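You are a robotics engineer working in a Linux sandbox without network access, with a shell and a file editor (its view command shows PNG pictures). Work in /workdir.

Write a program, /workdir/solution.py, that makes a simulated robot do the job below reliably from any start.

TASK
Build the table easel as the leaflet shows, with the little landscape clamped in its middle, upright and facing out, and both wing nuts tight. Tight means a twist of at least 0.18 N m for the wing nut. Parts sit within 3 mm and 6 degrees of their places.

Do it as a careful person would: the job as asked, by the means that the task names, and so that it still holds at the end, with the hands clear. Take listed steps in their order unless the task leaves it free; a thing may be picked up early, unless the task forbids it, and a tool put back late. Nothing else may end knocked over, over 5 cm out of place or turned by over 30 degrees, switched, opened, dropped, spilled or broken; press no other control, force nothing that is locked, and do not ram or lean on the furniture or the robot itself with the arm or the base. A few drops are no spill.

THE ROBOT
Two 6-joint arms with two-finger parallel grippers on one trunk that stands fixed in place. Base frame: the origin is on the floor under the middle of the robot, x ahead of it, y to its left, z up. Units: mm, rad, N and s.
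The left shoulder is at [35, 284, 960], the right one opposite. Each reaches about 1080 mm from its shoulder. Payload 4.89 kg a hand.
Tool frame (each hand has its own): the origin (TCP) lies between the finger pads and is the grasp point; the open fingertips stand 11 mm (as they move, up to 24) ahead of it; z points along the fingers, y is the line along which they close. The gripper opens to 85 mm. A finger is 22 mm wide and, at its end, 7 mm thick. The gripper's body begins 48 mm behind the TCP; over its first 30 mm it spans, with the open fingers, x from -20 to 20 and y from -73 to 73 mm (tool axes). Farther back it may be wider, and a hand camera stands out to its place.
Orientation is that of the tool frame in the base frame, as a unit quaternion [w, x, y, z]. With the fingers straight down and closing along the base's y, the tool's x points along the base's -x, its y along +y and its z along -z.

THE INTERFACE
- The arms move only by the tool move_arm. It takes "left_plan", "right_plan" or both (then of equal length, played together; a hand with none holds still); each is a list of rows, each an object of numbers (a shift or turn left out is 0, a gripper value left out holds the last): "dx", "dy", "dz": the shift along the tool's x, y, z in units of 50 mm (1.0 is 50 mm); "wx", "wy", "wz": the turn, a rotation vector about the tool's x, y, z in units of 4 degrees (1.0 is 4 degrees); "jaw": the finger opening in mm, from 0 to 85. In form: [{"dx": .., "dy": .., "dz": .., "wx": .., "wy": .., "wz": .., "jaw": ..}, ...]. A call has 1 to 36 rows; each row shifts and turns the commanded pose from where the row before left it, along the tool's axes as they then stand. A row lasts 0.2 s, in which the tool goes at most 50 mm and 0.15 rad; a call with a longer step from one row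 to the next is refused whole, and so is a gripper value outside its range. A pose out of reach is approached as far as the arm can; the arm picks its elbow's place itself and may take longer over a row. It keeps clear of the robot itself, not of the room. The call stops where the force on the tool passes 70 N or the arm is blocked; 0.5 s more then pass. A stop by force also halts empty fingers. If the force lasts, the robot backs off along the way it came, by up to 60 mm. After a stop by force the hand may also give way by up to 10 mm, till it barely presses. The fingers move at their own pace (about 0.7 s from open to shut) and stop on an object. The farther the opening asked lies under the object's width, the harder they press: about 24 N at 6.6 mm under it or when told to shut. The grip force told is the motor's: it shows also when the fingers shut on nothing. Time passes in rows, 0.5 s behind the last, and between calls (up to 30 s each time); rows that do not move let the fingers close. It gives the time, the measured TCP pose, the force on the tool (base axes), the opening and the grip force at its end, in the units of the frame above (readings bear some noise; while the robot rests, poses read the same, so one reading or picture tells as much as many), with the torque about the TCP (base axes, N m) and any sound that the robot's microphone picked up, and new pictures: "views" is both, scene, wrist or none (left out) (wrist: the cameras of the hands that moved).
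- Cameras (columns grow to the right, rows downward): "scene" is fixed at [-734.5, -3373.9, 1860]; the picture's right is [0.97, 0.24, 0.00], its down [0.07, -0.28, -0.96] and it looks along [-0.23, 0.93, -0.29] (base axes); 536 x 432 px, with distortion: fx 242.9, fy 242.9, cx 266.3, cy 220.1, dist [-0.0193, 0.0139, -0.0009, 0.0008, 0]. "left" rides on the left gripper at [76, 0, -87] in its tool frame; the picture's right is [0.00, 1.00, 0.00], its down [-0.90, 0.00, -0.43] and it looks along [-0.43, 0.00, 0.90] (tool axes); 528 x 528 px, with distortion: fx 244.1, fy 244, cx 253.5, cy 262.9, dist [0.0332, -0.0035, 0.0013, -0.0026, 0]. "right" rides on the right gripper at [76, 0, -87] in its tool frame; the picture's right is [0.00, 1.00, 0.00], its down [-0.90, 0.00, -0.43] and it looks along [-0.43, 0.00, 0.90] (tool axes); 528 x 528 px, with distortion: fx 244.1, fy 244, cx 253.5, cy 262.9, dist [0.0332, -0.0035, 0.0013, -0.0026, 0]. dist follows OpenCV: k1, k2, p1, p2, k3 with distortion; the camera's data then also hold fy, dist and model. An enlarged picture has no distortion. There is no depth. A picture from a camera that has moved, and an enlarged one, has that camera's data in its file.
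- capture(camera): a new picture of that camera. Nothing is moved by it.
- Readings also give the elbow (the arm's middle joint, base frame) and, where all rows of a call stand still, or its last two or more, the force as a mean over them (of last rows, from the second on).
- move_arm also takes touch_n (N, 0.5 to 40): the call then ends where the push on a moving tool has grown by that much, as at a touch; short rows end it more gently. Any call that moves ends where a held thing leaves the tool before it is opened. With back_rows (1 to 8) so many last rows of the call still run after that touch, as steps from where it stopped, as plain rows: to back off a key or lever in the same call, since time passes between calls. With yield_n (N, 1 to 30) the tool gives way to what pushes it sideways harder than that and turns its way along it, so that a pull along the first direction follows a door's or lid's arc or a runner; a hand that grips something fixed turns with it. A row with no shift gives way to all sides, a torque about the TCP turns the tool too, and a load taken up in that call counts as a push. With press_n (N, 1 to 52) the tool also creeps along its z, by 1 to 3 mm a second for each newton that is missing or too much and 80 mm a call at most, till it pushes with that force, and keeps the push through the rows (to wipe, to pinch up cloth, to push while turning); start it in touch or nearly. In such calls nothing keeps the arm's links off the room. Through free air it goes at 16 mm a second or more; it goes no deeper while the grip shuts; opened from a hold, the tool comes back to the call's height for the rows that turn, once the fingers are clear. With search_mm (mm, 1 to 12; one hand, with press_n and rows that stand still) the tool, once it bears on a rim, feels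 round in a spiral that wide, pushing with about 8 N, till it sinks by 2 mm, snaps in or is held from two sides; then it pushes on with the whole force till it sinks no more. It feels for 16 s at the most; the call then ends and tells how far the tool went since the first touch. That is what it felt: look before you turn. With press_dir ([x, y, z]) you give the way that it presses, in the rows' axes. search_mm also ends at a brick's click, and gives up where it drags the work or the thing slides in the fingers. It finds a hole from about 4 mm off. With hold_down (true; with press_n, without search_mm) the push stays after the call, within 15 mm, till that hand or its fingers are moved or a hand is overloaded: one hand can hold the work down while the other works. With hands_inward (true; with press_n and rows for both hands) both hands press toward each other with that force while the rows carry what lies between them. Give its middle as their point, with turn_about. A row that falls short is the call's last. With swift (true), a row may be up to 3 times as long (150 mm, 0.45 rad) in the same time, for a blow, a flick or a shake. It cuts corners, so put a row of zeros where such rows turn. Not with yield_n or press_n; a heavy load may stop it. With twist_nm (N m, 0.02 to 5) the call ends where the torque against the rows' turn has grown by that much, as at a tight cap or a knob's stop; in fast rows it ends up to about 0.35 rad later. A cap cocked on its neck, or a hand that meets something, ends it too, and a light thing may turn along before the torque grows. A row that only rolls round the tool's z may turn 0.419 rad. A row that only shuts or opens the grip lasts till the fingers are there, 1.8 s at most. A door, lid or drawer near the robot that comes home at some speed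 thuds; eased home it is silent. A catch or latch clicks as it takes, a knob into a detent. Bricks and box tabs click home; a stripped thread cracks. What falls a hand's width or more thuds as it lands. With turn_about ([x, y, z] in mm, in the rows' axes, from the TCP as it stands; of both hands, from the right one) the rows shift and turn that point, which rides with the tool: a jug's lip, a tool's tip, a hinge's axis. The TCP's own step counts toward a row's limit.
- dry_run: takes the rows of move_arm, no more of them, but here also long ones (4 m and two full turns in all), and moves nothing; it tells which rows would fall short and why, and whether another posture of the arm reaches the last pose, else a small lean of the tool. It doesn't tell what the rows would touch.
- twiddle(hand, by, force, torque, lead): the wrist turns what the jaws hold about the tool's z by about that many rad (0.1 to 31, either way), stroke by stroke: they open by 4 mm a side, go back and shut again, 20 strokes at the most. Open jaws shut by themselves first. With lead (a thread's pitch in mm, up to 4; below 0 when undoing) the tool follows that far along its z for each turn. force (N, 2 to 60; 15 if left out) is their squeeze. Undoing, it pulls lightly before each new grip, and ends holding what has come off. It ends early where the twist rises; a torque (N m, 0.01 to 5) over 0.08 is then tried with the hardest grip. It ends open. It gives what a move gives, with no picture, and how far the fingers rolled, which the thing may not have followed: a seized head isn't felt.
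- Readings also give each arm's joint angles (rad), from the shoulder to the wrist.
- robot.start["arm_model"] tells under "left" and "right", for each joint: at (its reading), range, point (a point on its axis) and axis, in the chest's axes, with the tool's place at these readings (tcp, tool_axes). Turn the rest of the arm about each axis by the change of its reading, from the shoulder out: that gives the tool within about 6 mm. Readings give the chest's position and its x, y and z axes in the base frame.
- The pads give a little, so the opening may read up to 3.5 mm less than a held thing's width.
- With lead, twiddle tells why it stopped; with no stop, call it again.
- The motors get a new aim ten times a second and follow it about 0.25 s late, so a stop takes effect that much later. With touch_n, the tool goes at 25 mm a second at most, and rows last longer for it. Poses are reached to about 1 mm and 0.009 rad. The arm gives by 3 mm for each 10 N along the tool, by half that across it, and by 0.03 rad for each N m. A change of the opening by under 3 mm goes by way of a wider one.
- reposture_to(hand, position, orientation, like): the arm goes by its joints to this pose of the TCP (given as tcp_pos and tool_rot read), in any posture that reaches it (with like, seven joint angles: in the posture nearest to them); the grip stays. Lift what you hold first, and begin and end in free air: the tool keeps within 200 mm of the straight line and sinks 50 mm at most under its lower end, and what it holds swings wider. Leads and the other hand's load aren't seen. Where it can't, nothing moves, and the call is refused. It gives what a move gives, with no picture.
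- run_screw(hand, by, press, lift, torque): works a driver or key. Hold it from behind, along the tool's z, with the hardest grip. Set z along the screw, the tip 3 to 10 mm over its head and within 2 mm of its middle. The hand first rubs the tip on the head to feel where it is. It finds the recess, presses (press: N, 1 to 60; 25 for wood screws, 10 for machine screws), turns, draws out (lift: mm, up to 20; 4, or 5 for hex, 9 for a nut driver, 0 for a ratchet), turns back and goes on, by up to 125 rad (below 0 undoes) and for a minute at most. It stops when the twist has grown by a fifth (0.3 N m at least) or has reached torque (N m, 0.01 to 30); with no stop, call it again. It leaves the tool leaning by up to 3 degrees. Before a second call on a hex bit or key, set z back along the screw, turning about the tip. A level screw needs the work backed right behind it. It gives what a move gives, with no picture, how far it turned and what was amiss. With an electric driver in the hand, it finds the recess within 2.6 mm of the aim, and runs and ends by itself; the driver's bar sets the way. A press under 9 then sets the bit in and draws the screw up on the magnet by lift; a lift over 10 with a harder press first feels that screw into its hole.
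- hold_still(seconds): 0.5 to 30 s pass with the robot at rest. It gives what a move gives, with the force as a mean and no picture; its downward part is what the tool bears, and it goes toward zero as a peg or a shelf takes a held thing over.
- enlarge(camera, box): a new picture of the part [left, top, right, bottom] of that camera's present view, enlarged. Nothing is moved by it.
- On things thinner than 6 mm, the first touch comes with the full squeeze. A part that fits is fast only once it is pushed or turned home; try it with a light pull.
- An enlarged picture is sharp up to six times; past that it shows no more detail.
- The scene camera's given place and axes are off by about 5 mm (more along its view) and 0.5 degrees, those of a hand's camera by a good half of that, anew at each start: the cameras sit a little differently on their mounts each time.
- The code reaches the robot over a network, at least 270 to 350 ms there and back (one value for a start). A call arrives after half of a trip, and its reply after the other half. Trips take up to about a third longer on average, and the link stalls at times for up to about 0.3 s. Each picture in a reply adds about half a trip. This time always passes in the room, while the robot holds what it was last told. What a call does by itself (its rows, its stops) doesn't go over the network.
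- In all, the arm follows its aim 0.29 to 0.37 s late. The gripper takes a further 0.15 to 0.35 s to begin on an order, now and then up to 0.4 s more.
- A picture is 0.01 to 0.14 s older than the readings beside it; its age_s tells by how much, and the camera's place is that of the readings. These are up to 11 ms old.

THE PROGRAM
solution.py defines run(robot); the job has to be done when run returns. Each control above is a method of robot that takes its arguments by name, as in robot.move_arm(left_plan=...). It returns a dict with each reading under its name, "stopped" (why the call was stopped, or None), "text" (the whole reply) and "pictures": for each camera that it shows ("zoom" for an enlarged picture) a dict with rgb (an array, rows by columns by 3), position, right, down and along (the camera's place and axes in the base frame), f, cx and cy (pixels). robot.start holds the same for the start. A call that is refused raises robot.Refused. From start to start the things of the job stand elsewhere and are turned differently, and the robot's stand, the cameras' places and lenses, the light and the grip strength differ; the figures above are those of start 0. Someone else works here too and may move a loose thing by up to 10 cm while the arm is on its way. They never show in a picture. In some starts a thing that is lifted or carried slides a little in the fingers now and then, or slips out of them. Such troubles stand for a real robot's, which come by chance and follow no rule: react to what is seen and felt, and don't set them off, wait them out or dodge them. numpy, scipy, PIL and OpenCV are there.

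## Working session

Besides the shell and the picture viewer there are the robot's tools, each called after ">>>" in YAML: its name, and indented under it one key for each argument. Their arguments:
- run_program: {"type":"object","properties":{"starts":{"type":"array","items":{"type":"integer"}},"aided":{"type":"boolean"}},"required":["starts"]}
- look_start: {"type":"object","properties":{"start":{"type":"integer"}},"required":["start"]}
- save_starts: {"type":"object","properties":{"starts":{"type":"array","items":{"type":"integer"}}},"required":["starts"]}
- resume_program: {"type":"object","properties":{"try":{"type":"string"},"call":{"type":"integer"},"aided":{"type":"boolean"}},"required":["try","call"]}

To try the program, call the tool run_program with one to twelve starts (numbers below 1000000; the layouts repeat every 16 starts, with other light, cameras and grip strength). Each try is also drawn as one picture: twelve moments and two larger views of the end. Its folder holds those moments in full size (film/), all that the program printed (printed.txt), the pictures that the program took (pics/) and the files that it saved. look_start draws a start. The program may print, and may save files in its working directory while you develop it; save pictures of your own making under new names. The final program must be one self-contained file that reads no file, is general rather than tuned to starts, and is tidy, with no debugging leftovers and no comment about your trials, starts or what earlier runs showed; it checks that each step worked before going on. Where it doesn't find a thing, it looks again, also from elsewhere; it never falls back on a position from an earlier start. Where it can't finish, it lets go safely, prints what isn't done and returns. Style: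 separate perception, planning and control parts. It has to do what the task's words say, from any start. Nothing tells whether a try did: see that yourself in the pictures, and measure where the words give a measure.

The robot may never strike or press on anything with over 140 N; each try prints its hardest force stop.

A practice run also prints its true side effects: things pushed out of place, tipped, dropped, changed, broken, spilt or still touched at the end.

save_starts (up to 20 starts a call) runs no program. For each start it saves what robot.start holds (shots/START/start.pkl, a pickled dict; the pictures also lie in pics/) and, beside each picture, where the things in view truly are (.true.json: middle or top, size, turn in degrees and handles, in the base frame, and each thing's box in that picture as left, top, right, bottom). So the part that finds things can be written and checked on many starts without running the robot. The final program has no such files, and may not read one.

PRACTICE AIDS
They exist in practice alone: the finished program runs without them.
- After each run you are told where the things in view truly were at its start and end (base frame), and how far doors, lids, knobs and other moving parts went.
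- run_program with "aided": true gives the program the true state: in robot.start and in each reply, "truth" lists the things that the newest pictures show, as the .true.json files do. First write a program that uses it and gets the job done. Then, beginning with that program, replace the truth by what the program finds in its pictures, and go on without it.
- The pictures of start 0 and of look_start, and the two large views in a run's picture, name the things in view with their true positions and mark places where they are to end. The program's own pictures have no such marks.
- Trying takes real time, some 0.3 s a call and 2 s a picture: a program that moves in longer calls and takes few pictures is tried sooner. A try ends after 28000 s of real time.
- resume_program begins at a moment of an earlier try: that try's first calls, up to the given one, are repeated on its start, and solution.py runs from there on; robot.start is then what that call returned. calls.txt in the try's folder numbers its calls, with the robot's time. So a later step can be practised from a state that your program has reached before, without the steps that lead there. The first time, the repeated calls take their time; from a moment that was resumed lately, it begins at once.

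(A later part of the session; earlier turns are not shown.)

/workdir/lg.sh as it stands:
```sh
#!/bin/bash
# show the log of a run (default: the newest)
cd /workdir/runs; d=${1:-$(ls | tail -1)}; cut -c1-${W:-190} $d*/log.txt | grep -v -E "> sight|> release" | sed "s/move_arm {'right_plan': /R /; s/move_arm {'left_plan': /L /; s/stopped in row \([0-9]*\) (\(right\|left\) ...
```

```bash
cd /workdir && cat src/h_looking.py src/d_scene.py dev/hook.py
```

```text
# ======================================================================================
# Control, part 2: taking the cameras to where they can find and follow things.
# ======================================================================================

# How far each part may sit off in its seat: shifts (mm) and turns (degrees) along its axes.
PLAY = {"upright": ((0.25, 0.25, 0.3), (0.5, 0.6, 0.7)), "ledge": ((0.6, 0.6, 0.4), (0.5, 0.3, 0.4)),
        "canvas": ((2.0, 0.7, 0.4), (1.0, 0.3, 0.5)), "clamp": ((0.6, 0.6, 0.4), (0.5, 0.3, 0.4)),
        "rail": ((1.0, 1.0, 0.4), (0.4, 0.3, 0.8)), "nut": ((0.5, 0.5, 1.0), (1.0, 1.0, 4.0))}


class Looker:
    """Keeps the scene true to the table."""

    def __init__(self, rig):
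        self.rig, self.scene = rig, rig.scene

    def visit(self, planner, options, take):
        """Go to each (tool pose, joint angles) option, the nearest next, and take pictures there."""
        options, views = list(options), []
        while options:
            pose, _ = options.pop(int(np.argmin([planner.travel(joints) for _, joints in options])))
            try:
                self.rig.go(planner, pose)
            except Trouble:
                if planner.hand.stopped:
                    raise
                continue
            views.append(take())
        return views

    def ring(self, planner, centre):
        """Wide views outward from over a point of the table, four ways."""
        options = []
        for bearing in range(0, 360, 90):
            for radius in (300, 220, 140):
                target = centre + apply(turn("z", bearing), (radius, 0, 0))
                poses = planner.view_poses(target, (470,), (20,), (bearing + 180, bearing + 160, bearing + 200))
                if poses:
                    options.append(poses[0])
                    break
        return self.visit(planner, options, planner.hand.picture)

    def measure_table(self, planner):
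        """Two views side by side, and the level on which they agree."""
        hand, target = planner.hand, self.rig.centre - 280 * UP
        options = planner.view_poses(target, (470, 520), (20,))
        if not options:
            raise Trouble("there is no place to see the table from")
        pose, _ = min(options, key=lambda option: planner.travel(option[1]))
        inward = unit((planner.arm.foot - pose[:3, 3]) * (1, 1, 0))
        views = []
        for spot in (pose, shift(*(110 * np.cross(UP, inward) + 15 * inward)) @ pose):
            self.rig.go(planner, spot, 85.0)
            views.append(hand.picture())
        return views, table_height(views, target)

    def find_base(self, views, centre):
        """The base, and with it the table's true height, which may lie a little off the centre's."""
        scene, base, best = self.scene, self.scene.base, (0.0, None)
        for offset in (-6, -20, 8, -34):
            scene.table = centre[2] + offset
            for _, pose in scene.candidates(base, views, centre, 400)[:2]:
                pose = fit_pose(base.shape, pose, views, sliding(base.shape, pose, 3, 1, 6))
                best = max(best, (scene.likeness(base, pose, views), pose), key=first)
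            if best[0] > 0.6:
                break
        if best[0] < 0.35:
            raise Trouble("the base is not to be seen")
        base.pose = best[1]

    def calibrate(self, planner):
        """Look at the base from several sides and correct the camera's mount. Returns the wide views."""
        hand, base = planner.hand, self.scene.base
        options = planner.view_poses(base.middle, (400, 480, 560), (10, 35, 52))
        if not options:
            raise Trouble(f"the {hand.side} hand cannot see the base")

        def novelty(option):
            pose = option[0]
            return min(gap_between(pose, other)[1] + 1.5 * lean(inv(pose) @ other) for other, _ in chosen) \
                - 0.05 * np.linalg.norm(pose[:3, 3] - base.middle)

        chosen = [min(options, key=lambda option: planner.travel(option[1]))]
        while len(chosen) < min(5, len(options)):
            chosen.append(max(options, key=novelty))
        wide, close = zip(*self.visit(planner, chosen, lambda: (hand.picture(), hand.close_up(base.corners, 15))))
        pose = calibrate(hand.mount, base.shape, base.pose, close, sliding(base.shape, base.pose, 5, 2, 5),
                         self.scene.blockers(base))
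        self.scene.move_easel(pose)
        hand.mount.table_colour = table_colour(wide, pose[:3, 3], pose[2, 3])
        hand.calibrated = True
        return list(wide)

    def survey(self):
        """Find the table and all things on it."""
        scene, planner = self.scene, self.rig.nearest(self.rig.centre)
        views, level = self.measure_table(planner)
        centre = np.r_[self.rig.centre[:2], level]
        scene.headroom = level + SHAPES["leaflet"].high[2] + 10
        views += self.ring(planner, centre)
        self.find_base(views, centre)
        views += self.calibrate(planner)
        scene.table = scene.base.pose[2, 3]
        lost = scene.find([thing for thing in scene.things if thing is not scene.holder], views, centre, 560)
        if lost:
            raise Trouble("not found: " + ", ".join(thing.kind for thing in lost))
        scene.map_clutter(views)
        scene.mark_ground()

    def track(self, thing, views, distance=3.0, angle=2.0):
        """Fit a thing on the table anew near where it was. Returns whether it is there."""
        scene = self.scene
        pose = fit_pose(thing.shape, thing.pose, views, sliding(thing.shape, thing.pose, distance, angle, 0.5),
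                        scene.blockers(thing))
        if scene.likeness(thing, pose, views) < 0.36:
            return False
        scene.put(thing, pose)
        return True

    def look_over(self, planner, centre, count):
        """Wide views of a point of the table, from a few places as unlike as the arm can reach."""
        options = planner.view_poses(centre, (340, 430, 520), (10, 30, 45))
        chosen = sorted(options, key=lambda option: planner.travel(option[1]))[:1]

        def novelty(option):
            eye = (option[0] @ planner.hand.mount.camera)[:3, 3]
            apart = min(np.linalg.norm(eye - (other @ planner.hand.mount.camera)[:3, 3]) for other, _ in chosen)
            return min(apart, 220) - 0.4 * np.linalg.norm(eye - centre) - 30 * planner.travel(option[1])

        while len(chosen) < min(count, len(options)):
            chosen.append(max(options, key=novelty))
        return self.visit(planner, chosen, planner.hand.picture)

    def relocate(self, planner, thing, near):
        """Find a thing that is not where it was: near that point first, then all over the table."""
        scene, centre = self.scene, np.r_[near[:2], self.scene.table]
        thing.pose = None
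        views = self.look_over(planner, centre, 2)
        if self.is_seated(thing, views) or not scene.find([thing], views, centre, 240):
            return
        views += self.look_over(planner, scene.base.middle, 3) + self.ring(planner, scene.base.middle)
        if not self.is_seated(thing, views) and scene.find([thing], views, scene.base.middle, 560):
            raise Trouble(f"the {thing.kind} is lost")

    def is_seated(self, thing, views):
        """Whether a lost part has dropped into its seat; if so, that is noted."""
        scene = self.scene
        for seat in scene.open_seats(thing.kind) if thing.kind != "nut" else ():
            pose = fit_pose(thing.shape, scene.base.pose @ seat, views, freedom_in(np.eye(4), (1.5,) * 3, (1,) * 3),
                            scene.blockers())
            if scene.likeness(thing, pose, views) > scene.LIKE:
                thing.pose, thing.seat = pose, seat
                return True
        return False

    def relocate_easel(self, planner):
        """Find the base, which is not where it was."""
        scene, base = self.scene, self.scene.base
        views = self.look_over(planner, base.middle, 3)
        parts = scene.easel()
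        poses = [part.pose for part in parts]
        for part in parts:
            part.pose = None
        found = scene.candidates(base, views, poses[0][:3, 3], 240)
        for part, pose in zip(parts, poses):
            part.pose = pose
        if not found or found[0][0] < 0.4:
            raise Trouble("the base is lost")
        scene.move_easel(max((found[0][1], found[0][1] @ turn("z", 180)), key=lambda pose: pose[:3, 0] @ poses[0][:3, 0]))

    def fit_load(self, hand, views):
        """Fit the held part anew, from farther off if it has slid. Returns how well it agrees with the views."""
        shape, guess = hand.load.shape, views[-1].tool @ hand.held
        turns = {"ledge": (1.0, 1.5, 0.3), "nut": (0.5, 1.5, 4.0)}.get(hand.load.kind, (0.1, 1.5, 0.1))
        best, score = guess, -1.0
        for loose in (1.0, 3.0, 7.0):
            freedom = freedom_in(inv(hand.held), (1.5 * loose, 0.7, 1.2 * loose), np.multiply(turns, (1, loose, 1)))
            pose = fit_pose(shape, guess, views, freedom)
            share = agreement(shape, pose, views)
            if share > score + 0.1:
                best, score = pose, share
            if score > 0.8:
                break
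        hand.held = inv(views[-1].tool) @ best
        return score

    def fit_easel(self, hand, views, kinds):
        """Fit the base anew, and then the mounted parts of these kinds. Returns how well the easel agrees."""
        scene, base = self.scene, self.scene.base
        load = [(hand.load.shape, hand.tool @ hand.held)] if hand.load else []
        blockers = scene.blockers(base) + load
        pose, score = base.pose, -1.0
        for loose in (1.0, 4.0):
            fitted = fit_pose(base.shape, base.pose, views, sliding(base.shape, base.pose, loose, loose / 2, 0.3), blockers)
            share = agreement(base.shape, fitted, views, blockers)
            if share > score + 0.15:
                pose, score = fitted, share
            if score > 0.7:
                break
        scene.move_easel(pose)
        for part in scene.easel():
            if part.kind in kinds:
                blockers = scene.blockers(part) + load
                part.pose = fit_pose(part.shape, part.pose, views, freedom_in(np.eye(4), *PLAY[part.kind]), blockers)
                score = max(score, agreement(part.shape, part.pose, views, blockers) - 0.2)
        return score


# ======================================================================================
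# Perception, part 3: what is known of the things on the table.
# ======================================================================================

class Thing:
    """A part or other thing; its pose is None while it is lost or in a hand."""

    def __init__(self, kind):
        self.kind, self.shape = kind, SHAPES[kind]
        self.pose = None
        self.seat = None
        self.rest = RESTS[kind][0]

    @property
    def corners(self):
        return apply(self.pose, self.shape.corners)

    @property
    def middle(self):
        return (self.corners.min(axis=0) + self.corners.max(axis=0)) / 2


def upright_frame(shape, pose):
    """In the shape's frame: a frame under its middle with the axes of the robot's base."""
    corners = apply(pose, shape.corners)
    return inv(pose) @ shift(*corners.mean(axis=0)[:2], corners[:, 2].min())


def sliding(shape, pose, distance, angle, height=0.0):
    """The freedom of a thing that may have slid and turned on the table."""
    return freedom_in(upright_frame(shape, pose), (distance, distance, height), (0, 0, angle))


def best_views(shape, pose, views, blockers, count=4):
    """The views that show most of a shape, largest."""
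    def worth(view):
        edges = Edges(shape, pose, view, blockers)
        return np.linalg.norm(edges.pull, axis=1).sum()
    return sorted(views, key=worth, reverse=True)[:count] if len(views) > count else views


class Scene:
    """The table, the things on it, and the room that they leave."""

    CLUTTER_HEIGHT = 115.0
    LIKE = 0.62
    MARKS = {"upright": (brassy, 0.25, box_corners((-1, 1), (-1, 1), (250, 256, 262))),
             "nut": (brassy, 0.25, np.vstack([circle((0, 0, 10.8), 5.5, 6), box_corners((-13, 13), (0,), (12, 15))])),
             "canvas": (painted, 0.25, box_corners((-60, -20, 20, 60), (-8.2,), (40, 70, 100))),
             "leaflet": (papery, 0.7, np.array([(x, 0.362 * z - 97, z) for x in range(-190, 200, 38)
                                                for z in (15, 90, 165, 240)]))}

    def __init__(self, headroom):
        self.headroom = headroom
        self.table = None
        self.clutter = self.patch = None
        self.holder_empty = False
        kinds = "base canvas holder leaflet ledge clamp rail upright upright nut nut".split()
        self.things = [Thing(kind) for kind in kinds]
        self.base, self.canvas, self.holder, self.leaflet = self.things[:4]

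    def of_kind(self, kind):
        return [thing for thing in self.things if thing.kind == kind]

    def placed(self, but=()):
        return [thing for thing in self.things if thing.pose is not None and thing not in but]

    def easel(self):
        return [self.base] + [thing for thing in self.things if thing.seat is not None]

    def move_easel(self, pose):
        """Note a new pose of the base; the mounted parts go along."""
        motion = pose @ inv(self.base.pose)
        for part in self.easel():
            part.pose = motion @ part.pose

    def face_from_leaflet(self):
        """The base is the same both ways round: call the side away from the leaflet its front."""
        if self.base.pose[:3, 1] @ self.leaflet.pose[:3, 1] < 0:
            self.base.pose = self.base.pose @ turn("z", 180)

    def open_seats(self, kind):
        taken = [thing.seat[:3, 3] for thing in self.of_kind(kind) if thing.seat is not None]
        return [seat for seat in SEATS[kind] if not any(np.allclose(seat[:3, 3], spot) for spot in taken)]

    def blockers(self, *but):
        return [(thing.shape, thing.pose) for thing in self.placed(but)]

    def gaps(self, spheres, ignore=()):
        """Each sphere's clearance. Until the table is surveyed, all under the headroom counts as taken."""
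        points = spheres[..., :3].reshape(-1, 3)
        gaps = points[:, 2] - (self.table if self.clutter is not None else self.headroom)
        if "table" in ignore:
            gaps += 1000
        for thing in self.placed(ignore):
            local = apply(inv(thing.pose), points)
            near = (np.maximum(thing.shape.low - local, local - thing.shape.high) < 90).all(axis=1)
            for solid in thing.shape.solids if near.any() else ():
                gaps[near] = np.minimum(gaps[near], solid.clearance(local[near]))
            if thing is self.leaflet:
                gaps = np.minimum(gaps, 110 - local[:, 1])
        if self.clutter is not None:
            above = points[:, 2] - self.table - self.CLUTTER_HEIGHT
            low = above < 90
            beside = self.clutter.query(points[low, :2], distance_upper_bound=90)[0]
            gaps[low] = np.minimum(gaps[low], np.hypot(np.maximum(above[low], 0), beside) - 2)
        return gaps.reshape(spheres.shape[:-1]) - spheres[..., 3]

    def mark_ground(self):
        """Note the patch of the table that the things have shown to be there."""
        corners = np.vstack([thing.corners for thing in self.placed([self.leaflet])])[:, :2]
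        self.patch = ConvexHull(corners).equations

    def within_patch(self, points, margin):
        return (points[..., :2] @ self.patch[:, :2].T + self.patch[:, 2] < -margin).all(axis=-1)

    def supports(self, thing, poses):
        """At which of these poses the middle half of a thing lies over the patch."""
        core = (thing.shape.corners + thing.shape.corners.mean(axis=0)) / 2
        return self.within_patch(np.einsum("nij,kj->nki", poses[:, :3, :3], core) + poses[:, None, :3, 3], 0).all(axis=1)

    def spots(self, thing):
        """Points of the patch with some room around them for a thing."""
        points = Ground(self.base.middle, 500, 22.0).level(self.table).reshape(-1, 3)
        points = points[self.within_patch(points, 10)]
        return points[self.gaps(np.c_[points + 10 * UP, 0 * points[:, 0]], [thing, "table"]) > 20]

    def map_clutter(self, views):
        ground = Ground(self.base.middle, 640, 4.0)
        patches = vivid_patches(views, ground, self.table, self.blockers())
        self.clutter = cKDTree(np.vstack([patches, ground.xy[0, 0] - 1e4]))

    def is_taken(self, thing, pose):
        """Whether the thing, at this pose, would lie in another."""
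        points = apply(pose, thing.shape.points[::5] * 0.8 + thing.shape.corners.mean(axis=0) * 0.2)
        inside = np.zeros(len(points), bool)
        for other in self.placed([thing, self.holder]):
            for solid in other.shape.solids:
                inside |= solid.clearance(apply(inv(other.pose), points)) < 2.0
        return inside.mean() > 0.12

    def likeness(self, thing, pose, views):
        """How well the views bear out the thing at a pose, from 0 to 1: by its edges, and its colour if it tells."""
        blockers = self.blockers(thing)
        score = agreement(thing.shape, pose, best_views(thing.shape, pose, views, blockers), blockers)
        if thing is self.leaflet:
            score = min(1.0, 1.6 * score)
        if thing.kind in self.MARKS:
            test, full, points = self.MARKS[thing.kind]
            opaque = [(thing.shape, pose)] if thing in (self.canvas, self.leaflet) else []
            share = colour_share(test, pose, points, views, blockers + opaque)
            score *= 0.8 if share is None else 0.5 + 0.5 * ramp(share, 0.4 * full, full)
        return score

    def places(self, thing, rest, views, centre, radius):
        blockers = self.blockers(thing)
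        if thing is self.leaflet:
            return leaflet_places(views, Ground(centre, radius + 100, 4.0), self.table, 4, blockers)
        if thing.kind == "nut":
            return nut_places(views, Ground(centre, radius), self.table, 7, blockers)
        yaws = np.arange(0, 360 if thing.kind in ONE_SIDED else 180, 2.5)
        places = outline_places(thing.shape, rest, yaws, views, Ground(centre, radius), self.table, 3)
        return places + [place @ turn("z", 180) for place in places if thing.kind in ONE_SIDED]

    def candidates(self, thing, views, centre, radius):
        """Poses on the table at which the views may show a thing, as (likeness, pose), best first."""
        blockers, found = self.blockers(thing), []
        distance, angle = {"nut": (3, 8), "leaflet": (10, 1.5)}.get(thing.kind, (3, 1.5))
        in_holder = thing is self.canvas and not self.holder_empty
        for rest in [shift(z=HOLDER_FLOOR)] if in_holder else RESTS[thing.kind]:
            for place in self.places(thing, rest, views, centre, radius):
                pose = place @ rest
                if not self.is_taken(thing, pose):
                    pose = fit_pose(thing.shape, pose, best_views(thing.shape, pose, views, blockers),
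                                    sliding(thing.shape, pose, distance, angle), blockers)
                    found.append((self.likeness(thing, pose, views), pose))
        return sorted(found, key=lambda pair: -pair[0])

    def find(self, things, views, centre, radius):
        """Look for the lost ones of these things. Returns those that are still lost."""
        for kind in dict.fromkeys(thing.kind for thing in things if thing.pose is None):
            lost = [thing for thing in things if thing.kind == kind and thing.pose is None]
            for likeness, pose in self.candidates(lost[0], views, centre, radius):
                if lost and likeness > self.LIKE and not self.is_taken(lost[0], pose):
                    self.put(lost.pop(0), pose)
        return [thing for thing in things if thing.pose is None]

    def put(self, thing, pose):
        """Note where a loose thing lies. The canvas's holder is under it until it is first taken out."""
        thing.pose = pose
        thing.rest = max(RESTS[thing.kind], key=lambda rest: rest[2, :3] @ pose[2, :3])
        if thing is self.canvas and not self.holder_empty:
            self.holder.pose = raised(pose, -HOLDER_FLOOR)


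# ---------------- dev hook ----------------
import pickle, json, time, os, traceback
np.set_printoptions(precision=1, suppress=True, linewidth=170)
CFG = json.load(open('/workdir/dev/cfg.json'))
LOG = open('log.txt', 'w')
def log(*a):
    print(*a, file=LOG, flush=True)
class Spy:
    def __init__(self, robot):
        self.r, self.n, self.start, self.Refused, self.truth, self.t = robot, 0, robot.start, robot.Refused, {}, 0
    def __getattr__(self, name):
        def call(**kw):
            reply = getattr(self.r, name)(**kw); self.n += 1
            side = 'left' if 'left_plan' in kw or kw.get('camera') == 'left' else 'right'
            if name == 'hold_still': side = getattr(self, 'side', 'right')
            self.side = side
            o = {k: (len(v) if k.endswith('plan') else v) for k, v in kw.items()}
            jaws = [r['jaw'] for k, v in kw.items() if k.endswith('plan') for r in v if 'jaw' in r]
            g = lambda k: np.array(reply.get(side + '_' + k, np.nan))
            self.t = reply.get('t', self.t)
            if name not in ("capture","enlarge"): log(f'  #{self.n} t{self.t:.0f} {name} {o} {jaws or ""} tcp', g('tcp_pos'), 'F', g('ft_force'), 'T', g('ft_torque') * 100, 'gap', g('finger_gap'), (reply['stopped'] or '').replace('the force on the tool changed by as much as was asked; the commanded pose now lies on the row\'s line, as far along as the tool got','TOUCH').replace('the torque grew by the amount asked; the commanded pose is now the measured one','TWIST'), ' '.join(l for l in reply['text'].split('\n') if 'sound' in l.lower() or 'heard' in l.lower()))
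            x = {k: v for k, v in reply.items() if k not in self.start and 'allow' not in k and 'mean force' not in k and k not in ('taken', 'truth') and 'as was asked' not in str(v) and 'amount asked' not in str(v) and k != 'heard'}
            if x: log('     EXTRA', x)
            if reply.get('truth'): self.truth = reply['truth']
            return reply
        return call
SPY = None; BUILDER = None
NAMES = {'base': 'easel base', 'upright': 'easel upright', 'ledge': 'dark easel ledge', 'canvas': 'little landscape', 'clamp': 'pale easel clamp', 'rail': 'head rail', 'nut': 'wing nut', 'leaflet': 'leaflet'}
def peek(hand, *kinds):
    hand.picture()
    for t in SPY.truth:
        if t['name'] in [NAMES[k] for k in kinds] and (t['name'] != 'wing nut' or np.linalg.norm(t['centre'] - hand.tool[:3, 3]) < 60): log('      truth', t['name'].split()[-1], t['centre'], 'yaw', t['yaw'], 'tilt', t['tilt'], 'foot', t['foot_top_z'][0])
def kind_of(shape): return next(k for k, v in SHAPES.items() if v is shape)
_fit = fit_pose; FITS = []; QUIET = [0]
def fit_pose(shape, guess, views, freedom, blockers=(), search=True):
    pose = _fit(shape, guess, views, freedom, blockers, search)
    if not QUIET[0]:
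        k = kind_of(shape); mid = apply(pose, (shape.low + shape.high) / 2)
        T = [t for t in SPY.truth if t['name'] == NAMES.get(k)]
        t = min(T, key=lambda t: np.linalg.norm(t['centre'] - mid)) if T else None
        log(f'    fit {k} moved', pose_twist(inv(guess) @ pose) * [1, 1, 1, 57.3, 57.3, 57.3], 'agree %.2f' % agreement(shape, pose, views, blockers), *(('vs truth', mid - t['centre'], 'yaw %.1f' % ((heading(pose) - t['yaw'] + 90) % 180 - 90), 'tilt %.1f/%s' % (lean(pose), t['tilt'])) if t else ()))
        for i, v in enumerate(views):
            if not hasattr(v, 'im'): v.im = np.asarray(v.lens['rgb'])[..., ::-1].copy(); v.name = 'ov/%03d_%d.jpg' % (SPY.n, i)
            e = Edges(shape, pose, v, blockers)
            if len(e.points):
                for p, o, s in zip(e.pixels, *e.match(1.5)):
                    cv2.circle(v.im, tuple(np.rint(p * 16).astype(int)), 12, (0, 255, 0) if abs(o) < 1.8 * e.slack and s > .2 else (0, 0, 255), -1, cv2.LINE_AA, 4)
            cv2.imwrite(v.name.replace('/', '_'), v.im)
        if CFG.get('keep'):
            FITS.append(dict(n=SPY.n, kind=k, guess=guess, pose=pose, freedom=freedom, search=search, blockers=[(kind_of(s), p) for s, p in blockers], truth=t,
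                             views=[(v.lens, v.mount.given, v.mount.correction, v.mount.table_colour, v.opening) for v in views]))
    return pose
def wrap(cls, name, quiet=False, show=lambda r: ''):
    f = getattr(cls, name)
    def g(*a, **k):
        t0 = time.process_time(); QUIET[0] += quiet
        if not quiet and QUIET[0] == 0: log(f'> {name}', *[x.kind for x in a if isinstance(x, Thing)], *[x for x in a if isinstance(x, str)])
        try: r = f(*a, **k)
        finally: QUIET[0] -= quiet
        if quiet and QUIET[0] == 0: log(f'< {name} cpu {time.process_time() - t0:.0f}', show(r))
        return r
    setattr(cls, name, g)
def show_carry(r):
    thing, c = r
    return c and f'{thing.kind} {c.planner.hand.side} cost {c.cost:.1f} slant {pose_slant(thing.pose @ c.grip.pose):.0f} open {c.grip.opening} ' + ('RELAY %s' % c.goal[:3, 3] if c.seat is None else '')
wrap(Looker, 'find_base', True); wrap(Looker, 'calibrate', True); wrap(Scene, 'find', True, lambda r: [t.kind for t in r]); wrap(Chooser, 'next_carry', True, show_carry)
for n, f in list(vars(Builder).items()):
    if callable(f) and n not in ('__init__', 'goal_now', 'build', 'fetch', 'leave'): wrap(Builder, n)
wrap(Looker, 'relocate'); wrap(Looker, 'relocate_easel')
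_vinit = View.__init__
def vinit(self, picture, mount, opening): _vinit(self, picture, mount, opening); self.opening = opening
View.__init__ = vinit
def save_state(b):
    sc = b.scene
    st = dict(scene={k: getattr(sc, k) for k in ('headroom', 'table', 'clutter', 'patch', 'holder_empty')}, things=[{k: v for k, v in vars(t).items() if k != 'shape'} for t in sc.things], centre=b.rig.centre,
              parked=[b.rig.planners.index(p) for p in b.rig.parked],
              hands=[dict(hand={k: v for k, v in vars(p.hand).items() if k not in ('robot', 'arm', 'mount', 'load')}, mount=vars(p.hand.mount), load=p.hand.load and sc.things.index(p.hand.load)) for p in b.rig.planners],
              start={k: v for k, v in SPY.start.items()})
    pickle.dump(st, open('state_%d.pkl' % SPY.n, 'wb')); log('STATE', SPY.n)
def load_state(robot, f):
    st = pickle.load(open(f, 'rb')); now = robot.start; robot.start = st['start']; b = Builder(robot); sc = b.scene
    vars(sc).update(st['scene']); b.rig.centre = st['centre']; b.rig.parked = [b.rig.planners[i] for i in st['parked']]
    for t, d in zip(sc.things, st['things']): vars(t).update(d)
    for p, d in zip(b.rig.planners, st['hands']):
        vars(p.hand).update(d['hand']); 't' in now and p.hand.take_readings(now); vars(p.hand.mount).update(d['mount']); p.hand.load = None if d['load'] is None else sc.things[d['load']]
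    robot.n = int(f.split('_')[-1][:-4]); b.looker.survey = lambda: None; sc.face_from_leaflet = lambda: None
    return b
_mount = Builder.mount
def mount(self, *a):
    save_state(self); return _mount(self, *a)
Builder.mount = mount
def run(robot):
    global SPY
    SPY = Spy(robot); t0 = time.time()
    b = load_state(SPY, CFG['state']) if CFG.get('state') else Builder(SPY)
    try:
        if CFG.get('script'): exec(open(CFG['script']).read(), dict(globals(), b=b, robot=SPY))
        else: b.build()
    except Exception: log(traceback.format_exc()[-700:]); print(traceback.format_exc().split('\n')[-2])
    save_state(b)
    if FITS: pickle.dump(FITS, open('fits.pkl', 'wb'))
    print('calls', SPY.n, 'cpu', round(time.process_time()), 'real', round(time.time() - t0))
```

```bash
cd /workdir && W=200 ./lg.sh 020_start8 | awk '/> fasten/{c++} c==1' | head -120
```

```text
> fasten
 #173 t486 R 9} [54.0] tcp [521.4 -560.4 1018.6] F [1. -0.3 1.8] T [4. 2. 1.] gap 54.1 
 #174 t488 R 1} [0.0] tcp [521.2 -559.8 1018.5] F [-0.3 -0.4 -0.5] T [-8. 0. -2.] gap 14.6 
 #175 t490 R 9, twist_nm: 0.2} tcp [520.3 -559.1 1018.2] F [-0.1 0.2 0.3] T [6. -8. 3.] gap 14.6 
 #176 t494 R 9} [54.0] tcp [520.7 -559.1 1019.5] F [0.2 1.1 -0.7] T [1. -4. 0.] gap 53.7 
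 #177 t496 R 1} [0.0] tcp [520.7 -559.1 1019.6] F [-0.8 0.3 -0.1] T [0. -2. -1.] gap 14.3 
 #178 t499 R 9, twist_nm: 0.2} tcp [521.8 -559.1 1018.6] F [0.3 0.3 5.4] T [-3. 4. 3.] gap 14.3 
 #179 t502 R 9} [54.0] tcp [521.9 -560. 1016.7] F [-0.7 0.2 -0.4] T [-2. 0. -1.] gap 53.8 
 #180 t504 R 1} [0.0] tcp [521.9 -560.2 1016.7] F [1.1 1. -0.6] T [-1. 1. 0.] gap 14.7 
 #181 t508 R 9, twist_nm: 0.2} tcp [521. -559.7 1017.4] F [-0.2 0.8 -0.4] T [-3. -4. -1.] gap 14.7 
 #182 t512 R 9} [54.0] tcp [521.1 -560.4 1018.2] F [0.1 0.3 0.4] T [-3. -1. 1.] gap 53.8 
 #183 t514 R 1} [0.0] tcp [521. -560.4 1018.1] F [-0.2 1. -0.1] T [-1. 1. 2.] gap 14.9 
 #184 t517 R 9, twist_nm: 0.2} tcp [520.6 -558.9 1017.5] F [0.1 -0.3 5.8] T [5. -2. 2.] gap 14.9 
 #185 t520 R 9} [54.0] tcp [520.8 -558.6 1016.4] F [-0.5 1.1 0. ] T [2. 3. 1.] gap 53.7 
 #186 t522 R 1} [0.0] tcp [520.8 -558.7 1016.4] F [-0.2 1.3 0.2] T [0. -2. 0.] gap 14.8 
 #187 t526 R 9, twist_nm: 0.2} tcp [520.6 -559.9 1016. ] F [0.1 -0.5 -0.4] T [0. -1. 2.] gap 14.8 
 #188 t530 R 9} [54.0] tcp [520.8 -559.3 1017.4] F [0.3 1.1 -0.4] T [5. 2. -1.] gap 53.8 
 #189 t532 R 1} [0.0] tcp [520.8 -559.2 1017.7] F [0.1 -1. 1.9] T [-1. 1. 2.] gap 14.6 
 #190 t535 R 9, twist_nm: 0.2} tcp [522.3 -560.4 1017.1] F [0.3 -1.1 6.2] T [0. 2. 3.] gap 14.6 
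 #191 t539 R 9} [54.0] tcp [522. -559.4 1014.2] F [0.7 0.1 -0.2] T [3. 2. -3.] gap 53.6 
 #192 t541 R 1} [0.0] tcp [522. -559.3 1014.3] F [0.2 0.7 0.1] T [1. 1. 2.] gap 14.9 
 #193 t544 R 9, twist_nm: 0.2} tcp [520.5 -559.9 1015.1] F [0.6 1. -1.5] T [2. -3. 2.] gap 14.9 
 #194 t549 R 9} [54.0] tcp [520. -559. 1015.8] F [0.1 0.3 0.8] T [0. -2. 2.] gap 53.5 
 #195 t551 R 1} [0.0] tcp [520. -559.1 1015.8] F [0.4 -0.8 0.3] T [-2. -2. 0.] gap 14.8 
 #196 t553 R 9, twist_nm: 0.2} tcp [523. -559.4 1015.2] F [-1.5 -0.6 2. ] T [-3. 0. 3.] gap 14.8 
 #197 t557 R 9} [54.0] tcp [521. -560.2 1012.9] F [0.4 0.2 0.7] T [0. 3. 0.] gap 53.6 
 #198 t559 R 1} [0.0] tcp [521. -560.2 1013. ] F [0.3 0.2 -0.4] T [3. -5. 3.] gap 14.6 
 #199 t562 R 9, twist_nm: 0.2} tcp [520. -559.5 1013.5] F [0.9 0.1 -3.2] T [2. -1. 2.] gap 14.2 
 truth base [524.0, -506.0, 741.0] yaw -91.0 tilt 0 foot 720.0
 truth nut [520.0, -559.0, 996.0] yaw -161.0 tilt 1 foot 986.0
 #201 t565 R 9} [54.0] tcp [520.5 -559.7 1013.7] F [0.7 -0.3 0.1] T [-1. 0. 1.] gap 54.3 
 #202 t567 R 1} [0.0] tcp [520.5 -559.8 1013.7] F [-0.2 -0.3 0.4] T [2. -1. -2.] gap 14.3 
 #203 t574 R 23, twist_nm: 0.2} tcp [521.3 -559.1 1014.1] F [-0.3 -0.1 -0.9] T [0. -3. -3.] gap 14.3 
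 truth base [523.0, -506.0, 741.0] yaw -91.0 tilt 0 foot 720.0
 truth nut [521.0, -559.0, 996.0] yaw 20.0 tilt 1 foot 986.0
 #205 t579 R 9} [54.0] tcp [520.2 -558.9 1014.1] F [-0.2 -1. -0.8] T [1. -2. 4.] gap 53.8 
 #206 t580 R 1} [0.0] tcp [520.3 -559. 1014.1] F [0.5 0. -0.1] T [2. 0. 2.] gap 14.0 
 #207 t585 R 23, twist_nm: 0.2} tcp [521.3 -560.2 1013.7] F [0.8 -1.6 0.2] T [3. 1. -10.] gap 14.0 row14: TWIST 
 truth base [523.0, -506.0, 741.0] yaw -91.0 tilt 0 foot 720.0
 truth nut [521.0, -560.0, 995.0] yaw -79.0 tilt 0 foot 985.0
 #209 t587 R 2} tcp [520.2 -559.5 1013.7] F [-0.5 -2.8 2.7] T [-3. 6. 22.] gap 14.0 
 #210 t588 hold_still {seconds: 0.5} tcp [520.3 -559.3 1013.7] F [0. -1.9 2.6] T [0. 5. 10.] gap 14.0 
 #211 t589 hold_still {seconds: 0.5} tcp [520.3 -559.3 1013.7] F [0.1 -1.9 2.5] T [-1. 6. 11.] gap 14.0 
 angle 224 twist 0.143
 truth base [523.0, -505.0, 741.0] yaw -92.0 tilt 0 foot 720.0
 truth nut [520.0, -560.0, 995.0] yaw -82.0 tilt 0 foot 985.0
 #213 t591 R 2} tcp [520.3 -559.6 1013.7] F [-1. -1.6 0.4] T [2. 1. 27.] gap 14.0 
 #214 t592 hold_still {seconds: 0.5} tcp [520.3 -559.7 1013.7] F [-0.1 -1.4 0.2] T [0. 2. 15.] gap 14.0 
 #215 t594 hold_still {seconds: 0.5} tcp [520.3 -559.7 1013.7] F [0.9 -1.7 1.1] T [-1. -1. 9.] gap 14.0 
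 angle 228 twist 0.170
 truth base [523.0, -505.0, 741.0] yaw -92.0 tilt 0 foot 720.0
 truth nut [520.0, -560.0, 995.0] yaw -86.0 tilt 0 foot 985.0
 #217 t596 R 2} tcp [520.5 -559.7 1013.6] F [-1.6 -2.8 2.8] T [2. 4. 29.] gap 14.0 
 #218 t597 hold_still {seconds: 0.5} tcp [520.7 -559.5 1013.6] F [-1.7 -1.8 3.1] T [-4. 6. 19.] gap 14.0 
 #219 t598 hold_still {seconds: 0.5} tcp [520.7 -559.5 1013.6] F [-0.8 -2.1 3.2] T [1. 8. 13.] gap 14.0 
 angle 232 twist 0.203
 truth base [522.0, -505.0, 741.0] yaw -92.0 tilt 0 foot 720.0
 truth nut [521.0, -560.0, 995.0] yaw -90.0 tilt 0 foot 985.0
 #221 t600 R 2} tcp [520.4 -559.7 1013.6] F [-1.4 -1.3 0.1] T [2. -4. 34.] gap 14.0 
 #222 t601 hold_still {seconds: 0.5} tcp [520.5 -559.8 1013.6] F [-0.4 -0.7 -0.2] T [1. 2. 22.] gap 14.0 
 #223 t603 hold_still {seconds: 0.5} tcp [520.5 -559.8 1013.6] F [-1. -1.1 0.4] T [2. -3. 18.] gap 14.0 
 angle 236 twist 0.247
 truth base [522.0, -505.0, 741.0] yaw -92.0 tilt 0 foot 720.0
 truth nut [520.0, -560.0, 994.0] yaw -93.0 tilt 0 foot 985.0
 #225 t604 R 2} tcp [521.7 -558.3 1013.7] F [-1.2 0.8 -0.3] T [23. 0. 35.] gap 14.0 
 #226 t606 hold_still {seconds: 0.5} tcp [521.5 -558.7 1013.7] F [-1.8 1.5 0. ] T [25. 4. 22.] gap 14.0 
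 #227 t607 hold_still {seconds: 0.5} tcp [521.5 -558.8 1013.7] F [-1.1 1.8 -0.4] T [24. 2. 15.] gap 14.0 
 angle 240 twist 0.240
 truth base [526.0, -503.0, 741.0] yaw -95.0 tilt 0 foot 720.0
 truth nut [521.0, -559.0, 994.0] yaw -98.0 tilt 0 foot 985.0
 #229 t609 R 2} tcp [522.6 -558.6 1013.4] F [-0.8 0.1 -0.1] T [-4. -8. 28.] gap 14.0 
 #230 t610 hold_still {seconds: 0.5} tcp [522.4 -558.7 1013.4] F [-0.7 0.6 0.1] T [2. -2. 18.] gap 14.0 
 #231 t612 hold_still {seconds: 0.5} tcp [522.4 -558.7 1013.4] F [-0.7 0.9 -1. ] T [0. 1. 17.] gap 14.0 
 angle 244 twist 0.210
 truth base [530.0, -503.0, 741.0] yaw -98.0 tilt 0 foot 720.0
 truth nut [522.0, -559.0, 994.0] yaw -102.0 tilt 0 foot 985.0
 #233 t613 R 2} tcp [521.8 -559.6 1013.5] F [-0.4 1.1 -0.2] T [0. -7. 21.] gap 14.0 
 #234 t615 hold_still {seconds: 0.5} tcp [522. -559.4 1013.5] F [0.6 1.3 0.4] T [3. -8. 17.] gap 14.0 
 #235 t616 hold_still {seconds: 0.5} tcp [522. -559.4 1013.5] F [0.2 0. 0.6] T [-2. -9. 15.] gap 14.0 
 angle 248 twist 0.177
 truth base [534.0, -504.0, 741.0] yaw -102.0 tilt 0 foot 720.0
 truth nut [522.0, -560.0, 994.0] yaw -106.0 tilt 0 foot 985.0
 #237 t618 R 2} tcp [521.1 -559.3 1013.6] F [-0.2 0.1 0.6] T [-3. -2. 28.] gap 14.0 
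 #238 t619 hold_still {seconds: 0.5} tcp [521.2 -559.3 1013.6] F [1. 0.2 0.3] T [-3. -3. 18.] gap 14.0 
 #239 t620 hold_still {seconds: 0.5} tcp [521.2 -559.3 1013.6] F [1.1 -0.3 0. ] T [-6. -4. 16.] gap 14.0 
 angle 252 twist 0.207
 truth base [536.0, -506.0, 741.0] yaw -105.0 tilt 0 foot 720.0
 truth nut [521.0, -559.0, 994.0] yaw -110.0 tilt 0 foot 985.0
 #241 t622 R 2} tcp [521.2 -559.2 1013.6] F [-0.5 0.4 -0.2] T [-7. 3. 35.] gap 14.0 
 #242 t624 hold_still {seconds: 0.5} tcp [521.3 -559.2 1013.6] F [0.2 1.2 0. ] T [0. 1. 25.] gap 14.0 
 #243 t625 hold_still {seconds: 0.5} tcp [521.3 -559.2 1013.6] F [0.3 -0.1 -0.3] T [-6. -8. 16.] gap 14.0 
 angle 256 twist 0.253
 truth base [539.0, -507.0, 741.0] yaw -108.0 tilt 0 foot 720.0
 truth nut [521.0, -559.0, 994.0] yaw -114.0 tilt 0 foot 985.0
 #245 t627 R 2} tcp [521.8 -559.5 1013.7] F [-1.1 1. 1.4] T [5. 3. 22.] gap 14.0 
 #246 t628 hold_still {seconds: 0.5} tcp [521.7 -559.3 1013.7] F [-1.6 1.1 0.5] T [4. 6. 16.] gap 14.0 
 #247 t629 hold_still {seconds: 0.5} tcp [521.7 -559.3 1013.7] F [0. 0.3 0.5] T [1. 4. 15.] gap 14.0 
 angle 260 twist 0.177
 truth base [542.0, -508.0, 741.0] yaw -111.0 tilt 0 foot 720.0
 truth nut [521.0, -560.0, 994.0] yaw -118.0 tilt 0 foot 985.0
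 #249 t632 R 1} [54.0] tcp [521.8 -559.3 1013.7] F [-0.2 -0.1 -0.1] T [-2. -1. 1.] gap 54.5 
 #250 t634 R 6} tcp [521.3 -561.7 1057.8] F [-0.3 -0.6 0.1] T [2. 1. 2.] gap 54.5 
STATE 250
> mount nut
< next_carry cpu 1 nut right cost 0.4 slant 0 open 31.0 
> approach nut
 #251 t640 R 17} [31.0] tcp [311.2 -822.4 791.7] F [-0.6 0.3 -0.1] T [-3. -2. -1.] gap 31.8 
 EXTRA {5.03 times; it has an f, cx and cy of its own: }
 fit nut moved [-0.4 0.7 0. 0. 0. -0.3] agree 0.86 vs truth [-0.4 -0.5 0.6] yaw 0.1 tilt 0.0/0
> grasp nut
 #253 t642 R 1} tcp [312.7 -821.2 783.6] F [-0.5 0. 0.5] T [-2. 1. 0.] gap 31.8 
 #254 t645 R 10, touch_n: 5.0} tcp [316.7 -818.7 746.7] F [0.3 0.4 -0.7] T [1. 1. 3.] gap 31.8 
 #255 t646 R 1} [0.0] tcp [316.7 -818.6 746.6] F [-0.3 0.3 -0.4] T [0. 0. -4.] gap 14.8 
 #256 t649 R 6} tcp [317.4 -818.5 786.1] F [0.5 0.8 0. ] T [-4. -1. -1.] gap 14.8 
> insert
 #257 t657 R 36} tcp [503.1 -668.4 1006.5] F [0. 0.7 -0.4] T [-3. 1. 3.] gap 14.8 
 #258 t665 R 33} tcp [524.5 -450. 1045.6] F [-0.1 -0.4 0.1] T [2. 1. 3.] gap 14.8 
 EXTRA {2.87 times; it has an f, cx and cy of its own: }
 fit nut moved [0.2 0. 0.2 0. -0. -0.2] agree 0.91 vs truth [-0.3 0.3 0.4] yaw -0.9 tilt 0.2/0
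 fit base moved [-0.2 -0. -0. 0. 0. 0. ] agree 0.17 vs truth [-17.6 2.6 0.5] yaw 20.3 tilt 0.0/0
```

```bash
cd /workdir && for s in 8 11; do echo "=== $s"; W=200 ./lg.sh 020_start$s | grep -E "angle|height|TWIST|TROUBLE|> fasten|truth (nut|base)|R 2\}|L 2\}" | sed -E 's/tcp \[[^]]*\]//; s/gap.*[0-9] //' | awk '/height/{c++} c>=1' | cut -c1-80 | paste -sd'|' | sed 's/| truth//g; s/ tilt [0-9]* foot//g; s/| angle/ angle/g; s/|/\n/g' | cut -c1-170; done; cat runs/020_start8/printed.txt; ls runs/020_start8 | head -20
```

```text
=== 8
 height 6.1 pull 4.48 nut [521.0, -559.0, 1001.0] yaw 0.0 991.0
> fasten base [524.0, -506.0, 741.0] yaw -91.0 720.0 nut [520.0, -559.0, 996.0] yaw -161.0 986.0 base [523.0, -506.0, 741.0] yaw -91.0 720.0 nut [521.0, -559.0, 996.0] ya
 #207 t585 R 23, twist_nm: 0.2}  F [0.8 -1.6 0.2] T [3. 1. -10.] row14: TWIST  base [523.0, -506.0, 741.0] yaw -91.0 720.0 nut [521.0, -560.0, 995.0] yaw -79.0 985.0
 #209 t587 R 2}  F [-0.5 -2.8 2.7] T [-3. 6. 22.]  angle 224 twist 0.143 base [523.0, -505.0, 741.0] yaw -92.0 720.0 nut [520.0, -560.0, 995.0] yaw -82.0 985.0
 #213 t591 R 2}  F [-1. -1.6 0.4] T [2. 1. 27.]  angle 228 twist 0.170 base [523.0, -505.0, 741.0] yaw -92.0 720.0 nut [520.0, -560.0, 995.0] yaw -86.0 985.0
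 #217 t596 R 2}  F [-1.6 -2.8 2.8] T [2. 4. 29.]  angle 232 twist 0.203 base [522.0, -505.0, 741.0] yaw -92.0 720.0 nut [521.0, -560.0, 995.0] yaw -90.0 985.0
 #221 t600 R 2}  F [-1.4 -1.3 0.1] T [2. -4. 34.]  angle 236 twist 0.247 base [522.0, -505.0, 741.0] yaw -92.0 720.0 nut [520.0, -560.0, 994.0] yaw -93.0 985.0
 #225 t604 R 2}  F [-1.2 0.8 -0.3] T [23. 0. 35.]  angle 240 twist 0.240 base [526.0, -503.0, 741.0] yaw -95.0 720.0 nut [521.0, -559.0, 994.0] yaw -98.0 985.0
 #229 t609 R 2}  F [-0.8 0.1 -0.1] T [-4. -8. 28.]  angle 244 twist 0.210 base [530.0, -503.0, 741.0] yaw -98.0 720.0 nut [522.0, -559.0, 994.0] yaw -102.0 985.0
 #233 t613 R 2}  F [-0.4 1.1 -0.2] T [0. -7. 21.]  angle 248 twist 0.177 base [534.0, -504.0, 741.0] yaw -102.0 720.0 nut [522.0, -560.0, 994.0] yaw -106.0 985.0
 #237 t618 R 2}  F [-0.2 0.1 0.6] T [-3. -2. 28.]  angle 252 twist 0.207 base [536.0, -506.0, 741.0] yaw -105.0 720.0 nut [521.0, -559.0, 994.0] yaw -110.0 985.0
 #241 t622 R 2}  F [-0.5 0.4 -0.2] T [-7. 3. 35.]  angle 256 twist 0.253 base [539.0, -507.0, 741.0] yaw -108.0 720.0 nut [521.0, -559.0, 994.0] yaw -114.0 985.0
 #245 t627 R 2}  F [-1.1 1. 1.4] T [5. 3. 22.]  angle 260 twist 0.177 base [542.0, -508.0, 741.0] yaw -111.0 720.0 nut [521.0, -560.0, 994.0] yaw -118.0 985.0
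TROUBLE the easel was not where it had been nut [560.0, -457.0, 1000.0] yaw 9.0 991.0
 height 8.6 pull 5.44 nut [561.0, -456.0, 1003.0] yaw 9.0 993.0
> fasten base [542.0, -507.0, 741.0] yaw -112.0 720.0 nut [563.0, -455.0, 996.0] yaw -167.0 986.0 base [542.0, -505.0, 741.0] yaw -111.0 720.0 nut [560.0, -455.0, 996.0] 
 #317 t822 R 23, twist_nm: 0.2}  F [-1.1 -0.4 -0.1] T [3. -2. -14.] row22: TWIST base [543.0, -505.0, 741.0] yaw -111.0 720.0 nut [563.0, -455.0, 994.0] yaw 47.0 985.0
 #319 t823 R 2}  F [-0.7 -1.2 2.7] T [-6. 1. 18.]  angle 288 twist 0.100 base [543.0, -505.0, 741.0] yaw -111.0 720.0 nut [563.0, -454.0, 994.0] yaw 45.0 985.0
 #323 t828 R 2}  F [-0.8 -0.5 2.9] T [6. -1. 27.]  angle 292 twist 0.153 base [543.0, -505.0, 741.0] yaw -111.0 720.0 nut [563.0, -455.0, 994.0] yaw 41.0 985.0
 #327 t832 R 2}  F [1.2 2.2 1.3] T [2. 5. 25.]  angle 296 twist 0.177 base [543.0, -505.0, 741.0] yaw -111.0 720.0 nut [563.0, -455.0, 995.0] yaw 37.0 985.0
 #333 t842 R 2}  F [0.6 -1.1 0.4] T [-6. -4. 29.]  angle 120 twist 0.170 base [543.0, -506.0, 741.0] yaw -112.0 720.0 nut [562.0, -455.0, 994.0] yaw 32.0 985.0
 #337 t846 R 2}  F [-0.5 -1.6 0.5] T [-6. -6. 28.]  angle 124 twist 0.183 base [542.0, -504.0, 741.0] yaw -114.0 720.0 nut [563.0, -454.0, 994.0] yaw 28.0 985.0
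 #341 t852 R 2}  F [-0.4 0.2 0.1] T [2. 11. 11.]  angle 128 twist 0.113 base [539.0, -502.0, 741.0] yaw -118.0 720.0 nut [564.0, -454.0, 994.0] yaw 24.0 985.0
 #345 t856 R 2}  F [0.3 -0.6 -2. ] T [0. -4. 18.]  angle 132 twist 0.153 base [537.0, -501.0, 741.0] yaw -122.0 720.0 nut [564.0, -454.0, 995.0] yaw 20.0 985.0
 #349 t860 R 2}  F [0.4 -0.4 -2.3] T [0. -2. 15.]  angle 136 twist 0.130 base [534.0, -499.0, 741.0] yaw -125.0 720.0 nut [563.0, -454.0, 995.0] yaw 16.0 985.0
 #353 t865 R 2}  F [0. -0.7 -2.6] T [1. -2. 16.]  angle 140 twist 0.143 base [531.0, -497.0, 741.0] yaw -129.0 720.0 nut [564.0, -454.0, 995.0] yaw 12.0 985.0
 #357 t869 R 2}  F [0.8 -1. -0.4] T [2. 3. 24.]  angle 144 twist 0.143 base [528.0, -497.0, 741.0] yaw -133.0 720.0 nut [563.0, -456.0, 995.0] yaw 8.0 985.0
=== 11
 height 6.3 pull 3.62 nut [449.0, -393.0, 1001.0] yaw -177.0 991.0
> fasten base [453.0, -447.0, 741.0] yaw -87.0 720.0 nut [448.0, -392.0, 995.0] yaw 5.0 985.0 base [453.0, -447.0, 741.0] yaw -87.0 720.0 nut [449.0, -393.0, 995.0] yaw -
 #258 t694 R 23, twist_nm: 0.2}  F [1. 1.1 -0.4] T [-1. -3. -16.] row17: TWIST  base [453.0, -447.0, 741.0] yaw -87.0 720.0 nut [449.0, -393.0, 994.0] yaw 82.0 985.0
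 #260 t696 R 2}  F [1.4 -0.1 -0.8] T [-1. -10. 23.]  angle 248 twist 0.183 base [453.0, -447.0, 741.0] yaw -87.0 720.0 nut [448.0, -392.0, 994.0] yaw 79.0 985.0
 #264 t700 R 2}  F [2. 0.6 2.8] T [-5. -9. 32.]  angle 252 twist 0.220 base [453.0, -447.0, 741.0] yaw -87.0 720.0 nut [448.0, -392.0, 994.0] yaw 75.0 985.0
 #268 t705 R 2}  F [1. 1.9 2.9] T [3. -1. 35.]  angle 256 twist 0.253 base [453.0, -447.0, 741.0] yaw -87.0 720.0 nut [448.0, -393.0, 994.0] yaw 71.0 985.0
 #272 t709 R 2}  F [1. -0.9 -0.3] T [-4. 4. 29.]  angle 260 twist 0.210 base [451.0, -448.0, 741.0] yaw -89.0 720.0 nut [449.0, -393.0, 994.0] yaw 67.0 985.0
 #276 t714 R 2}  F [1. -0.8 2.2] T [-1. 3. 41.]  angle 264 twist 0.293 base [449.0, -449.0, 741.0] yaw -91.0 720.0 nut [449.0, -394.0, 994.0] yaw 63.0 985.0
 #280 t718 R 2}  F [1.9 -0.2 2. ] T [-3. -17. 29.]  angle 268 twist 0.237 base [447.0, -449.0, 741.0] yaw -92.0 720.0 nut [448.0, -393.0, 994.0] yaw 59.0 985.0
 #284 t723 R 2}  F [-0.8 -1.2 6. ] T [-4. 5. 29.]  angle 272 twist 0.223 base [443.0, -449.0, 741.0] yaw -95.0 720.0 nut [448.0, -393.0, 994.0] yaw 55.0 985.0
 #288 t728 R 2}  F [-0.2 -1.5 6.9] T [4. 0. 55.]  angle 276 twist 0.407 base [443.0, -449.0, 741.0] yaw -95.0 720.0 nut [448.0, -393.0, 994.0] yaw 51.0 985.0 nut [437.0, 
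 height 5.9 pull 5.41 nut [437.0, -506.0, 1001.0] yaw -5.0 991.0
> fasten base [443.0, -451.0, 741.0] yaw -95.0 720.0 nut [438.0, -505.0, 995.0] yaw -177.0 986.0 base [443.0, -451.0, 741.0] yaw -95.0 720.0 nut [438.0, -504.0, 995.0] ya
 #347 t878 R 23, twist_nm: 0.2}  F [0.3 -0.8 -0.1] T [-3. -2. -15.] row12: TWIST base [443.0, -451.0, 741.0] yaw -95.0 720.0 nut [437.0, -504.0, 994.0] yaw -70.0 985.0
 #349 t880 R 2}  F [-0.3 -3. 2.8] T [3. 1. 27.]  angle 211 twist 0.163 base [443.0, -451.0, 741.0] yaw -95.0 720.0 nut [437.0, -504.0, 995.0] yaw -73.0 985.0
 #353 t884 R 2}  F [0.4 -0.7 2.7] T [2. 0. 23.]  angle 215 twist 0.140 base [443.0, -451.0, 741.0] yaw -95.0 720.0 nut [437.0, -505.0, 994.0] yaw -76.0 985.0
 #357 t889 R 2}  F [-0.1 -0.8 2.2] T [6. 3. 26.]  angle 219 twist 0.170 base [443.0, -451.0, 741.0] yaw -95.0 720.0 nut [437.0, -505.0, 994.0] yaw -80.0 985.0
 #361 t894 R 2}  F [-0.3 -0.2 2.8] T [-1. 2. 30.]  angle 223 twist 0.190 base [443.0, -451.0, 741.0] yaw -95.0 720.0 nut [438.0, -505.0, 994.0] yaw -84.0 985.0
 #365 t898 R 2}  F [0.6 -2.7 5.5] T [1. 6. 38.]  angle 227 twist 0.250 base [443.0, -451.0, 741.0] yaw -95.0 720.0 nut [438.0, -505.0, 994.0] yaw -88.0 985.0
 #369 t903 R 2}  F [-1. -1.3 5.4] T [7. 3. 41.]  angle 231 twist 0.270 base [443.0, -451.0, 741.0] yaw -95.0 720.0 nut [438.0, -505.0, 994.0] yaw -92.0 985.0
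 #373 t907 R 2}  F [-1.6 -2.8 5.3] T [-19. 9. 43.]  angle 235 twist 0.307 base [443.0, -451.0, 741.0] yaw -95.0 720.0 nut [438.0, -505.0, 994.0] yaw -95.0 985.0
 #377 t912 R 2}  F [-0.7 -0.2 5.7] T [3. 8. 54.]  angle 239 twist 0.343 base [443.0, -451.0, 741.0] yaw -95.0 720.0 nut [438.0, -505.0, 994.0] yaw -100.0 985.0
 #381 t916 R 2}  F [-0.2 -1. 5.4] T [2. 3. 59.]  angle 243 twist 0.367 base [443.0, -451.0, 741.0] yaw -95.0 720.0 nut [438.0, -505.0, 994.0] yaw -103.0 985.0
calls 363 cpu 86 real 1282
calls.txt
film
film.png
fits.pkl
log.txt
ov_032_0.jpg
ov_039_0.jpg
ov_039_1.jpg
ov_046_0.jpg
ov_049_0.jpg
ov_055_0.jpg
ov_060_0.jpg
ov_062_0.jpg
ov_070_0.jpg
ov_070_1.jpg
ov_077_0.jpg
ov_081_0.jpg
ov_089_0.jpg
ov_089_1.jpg
ov_097_0.jpg
```

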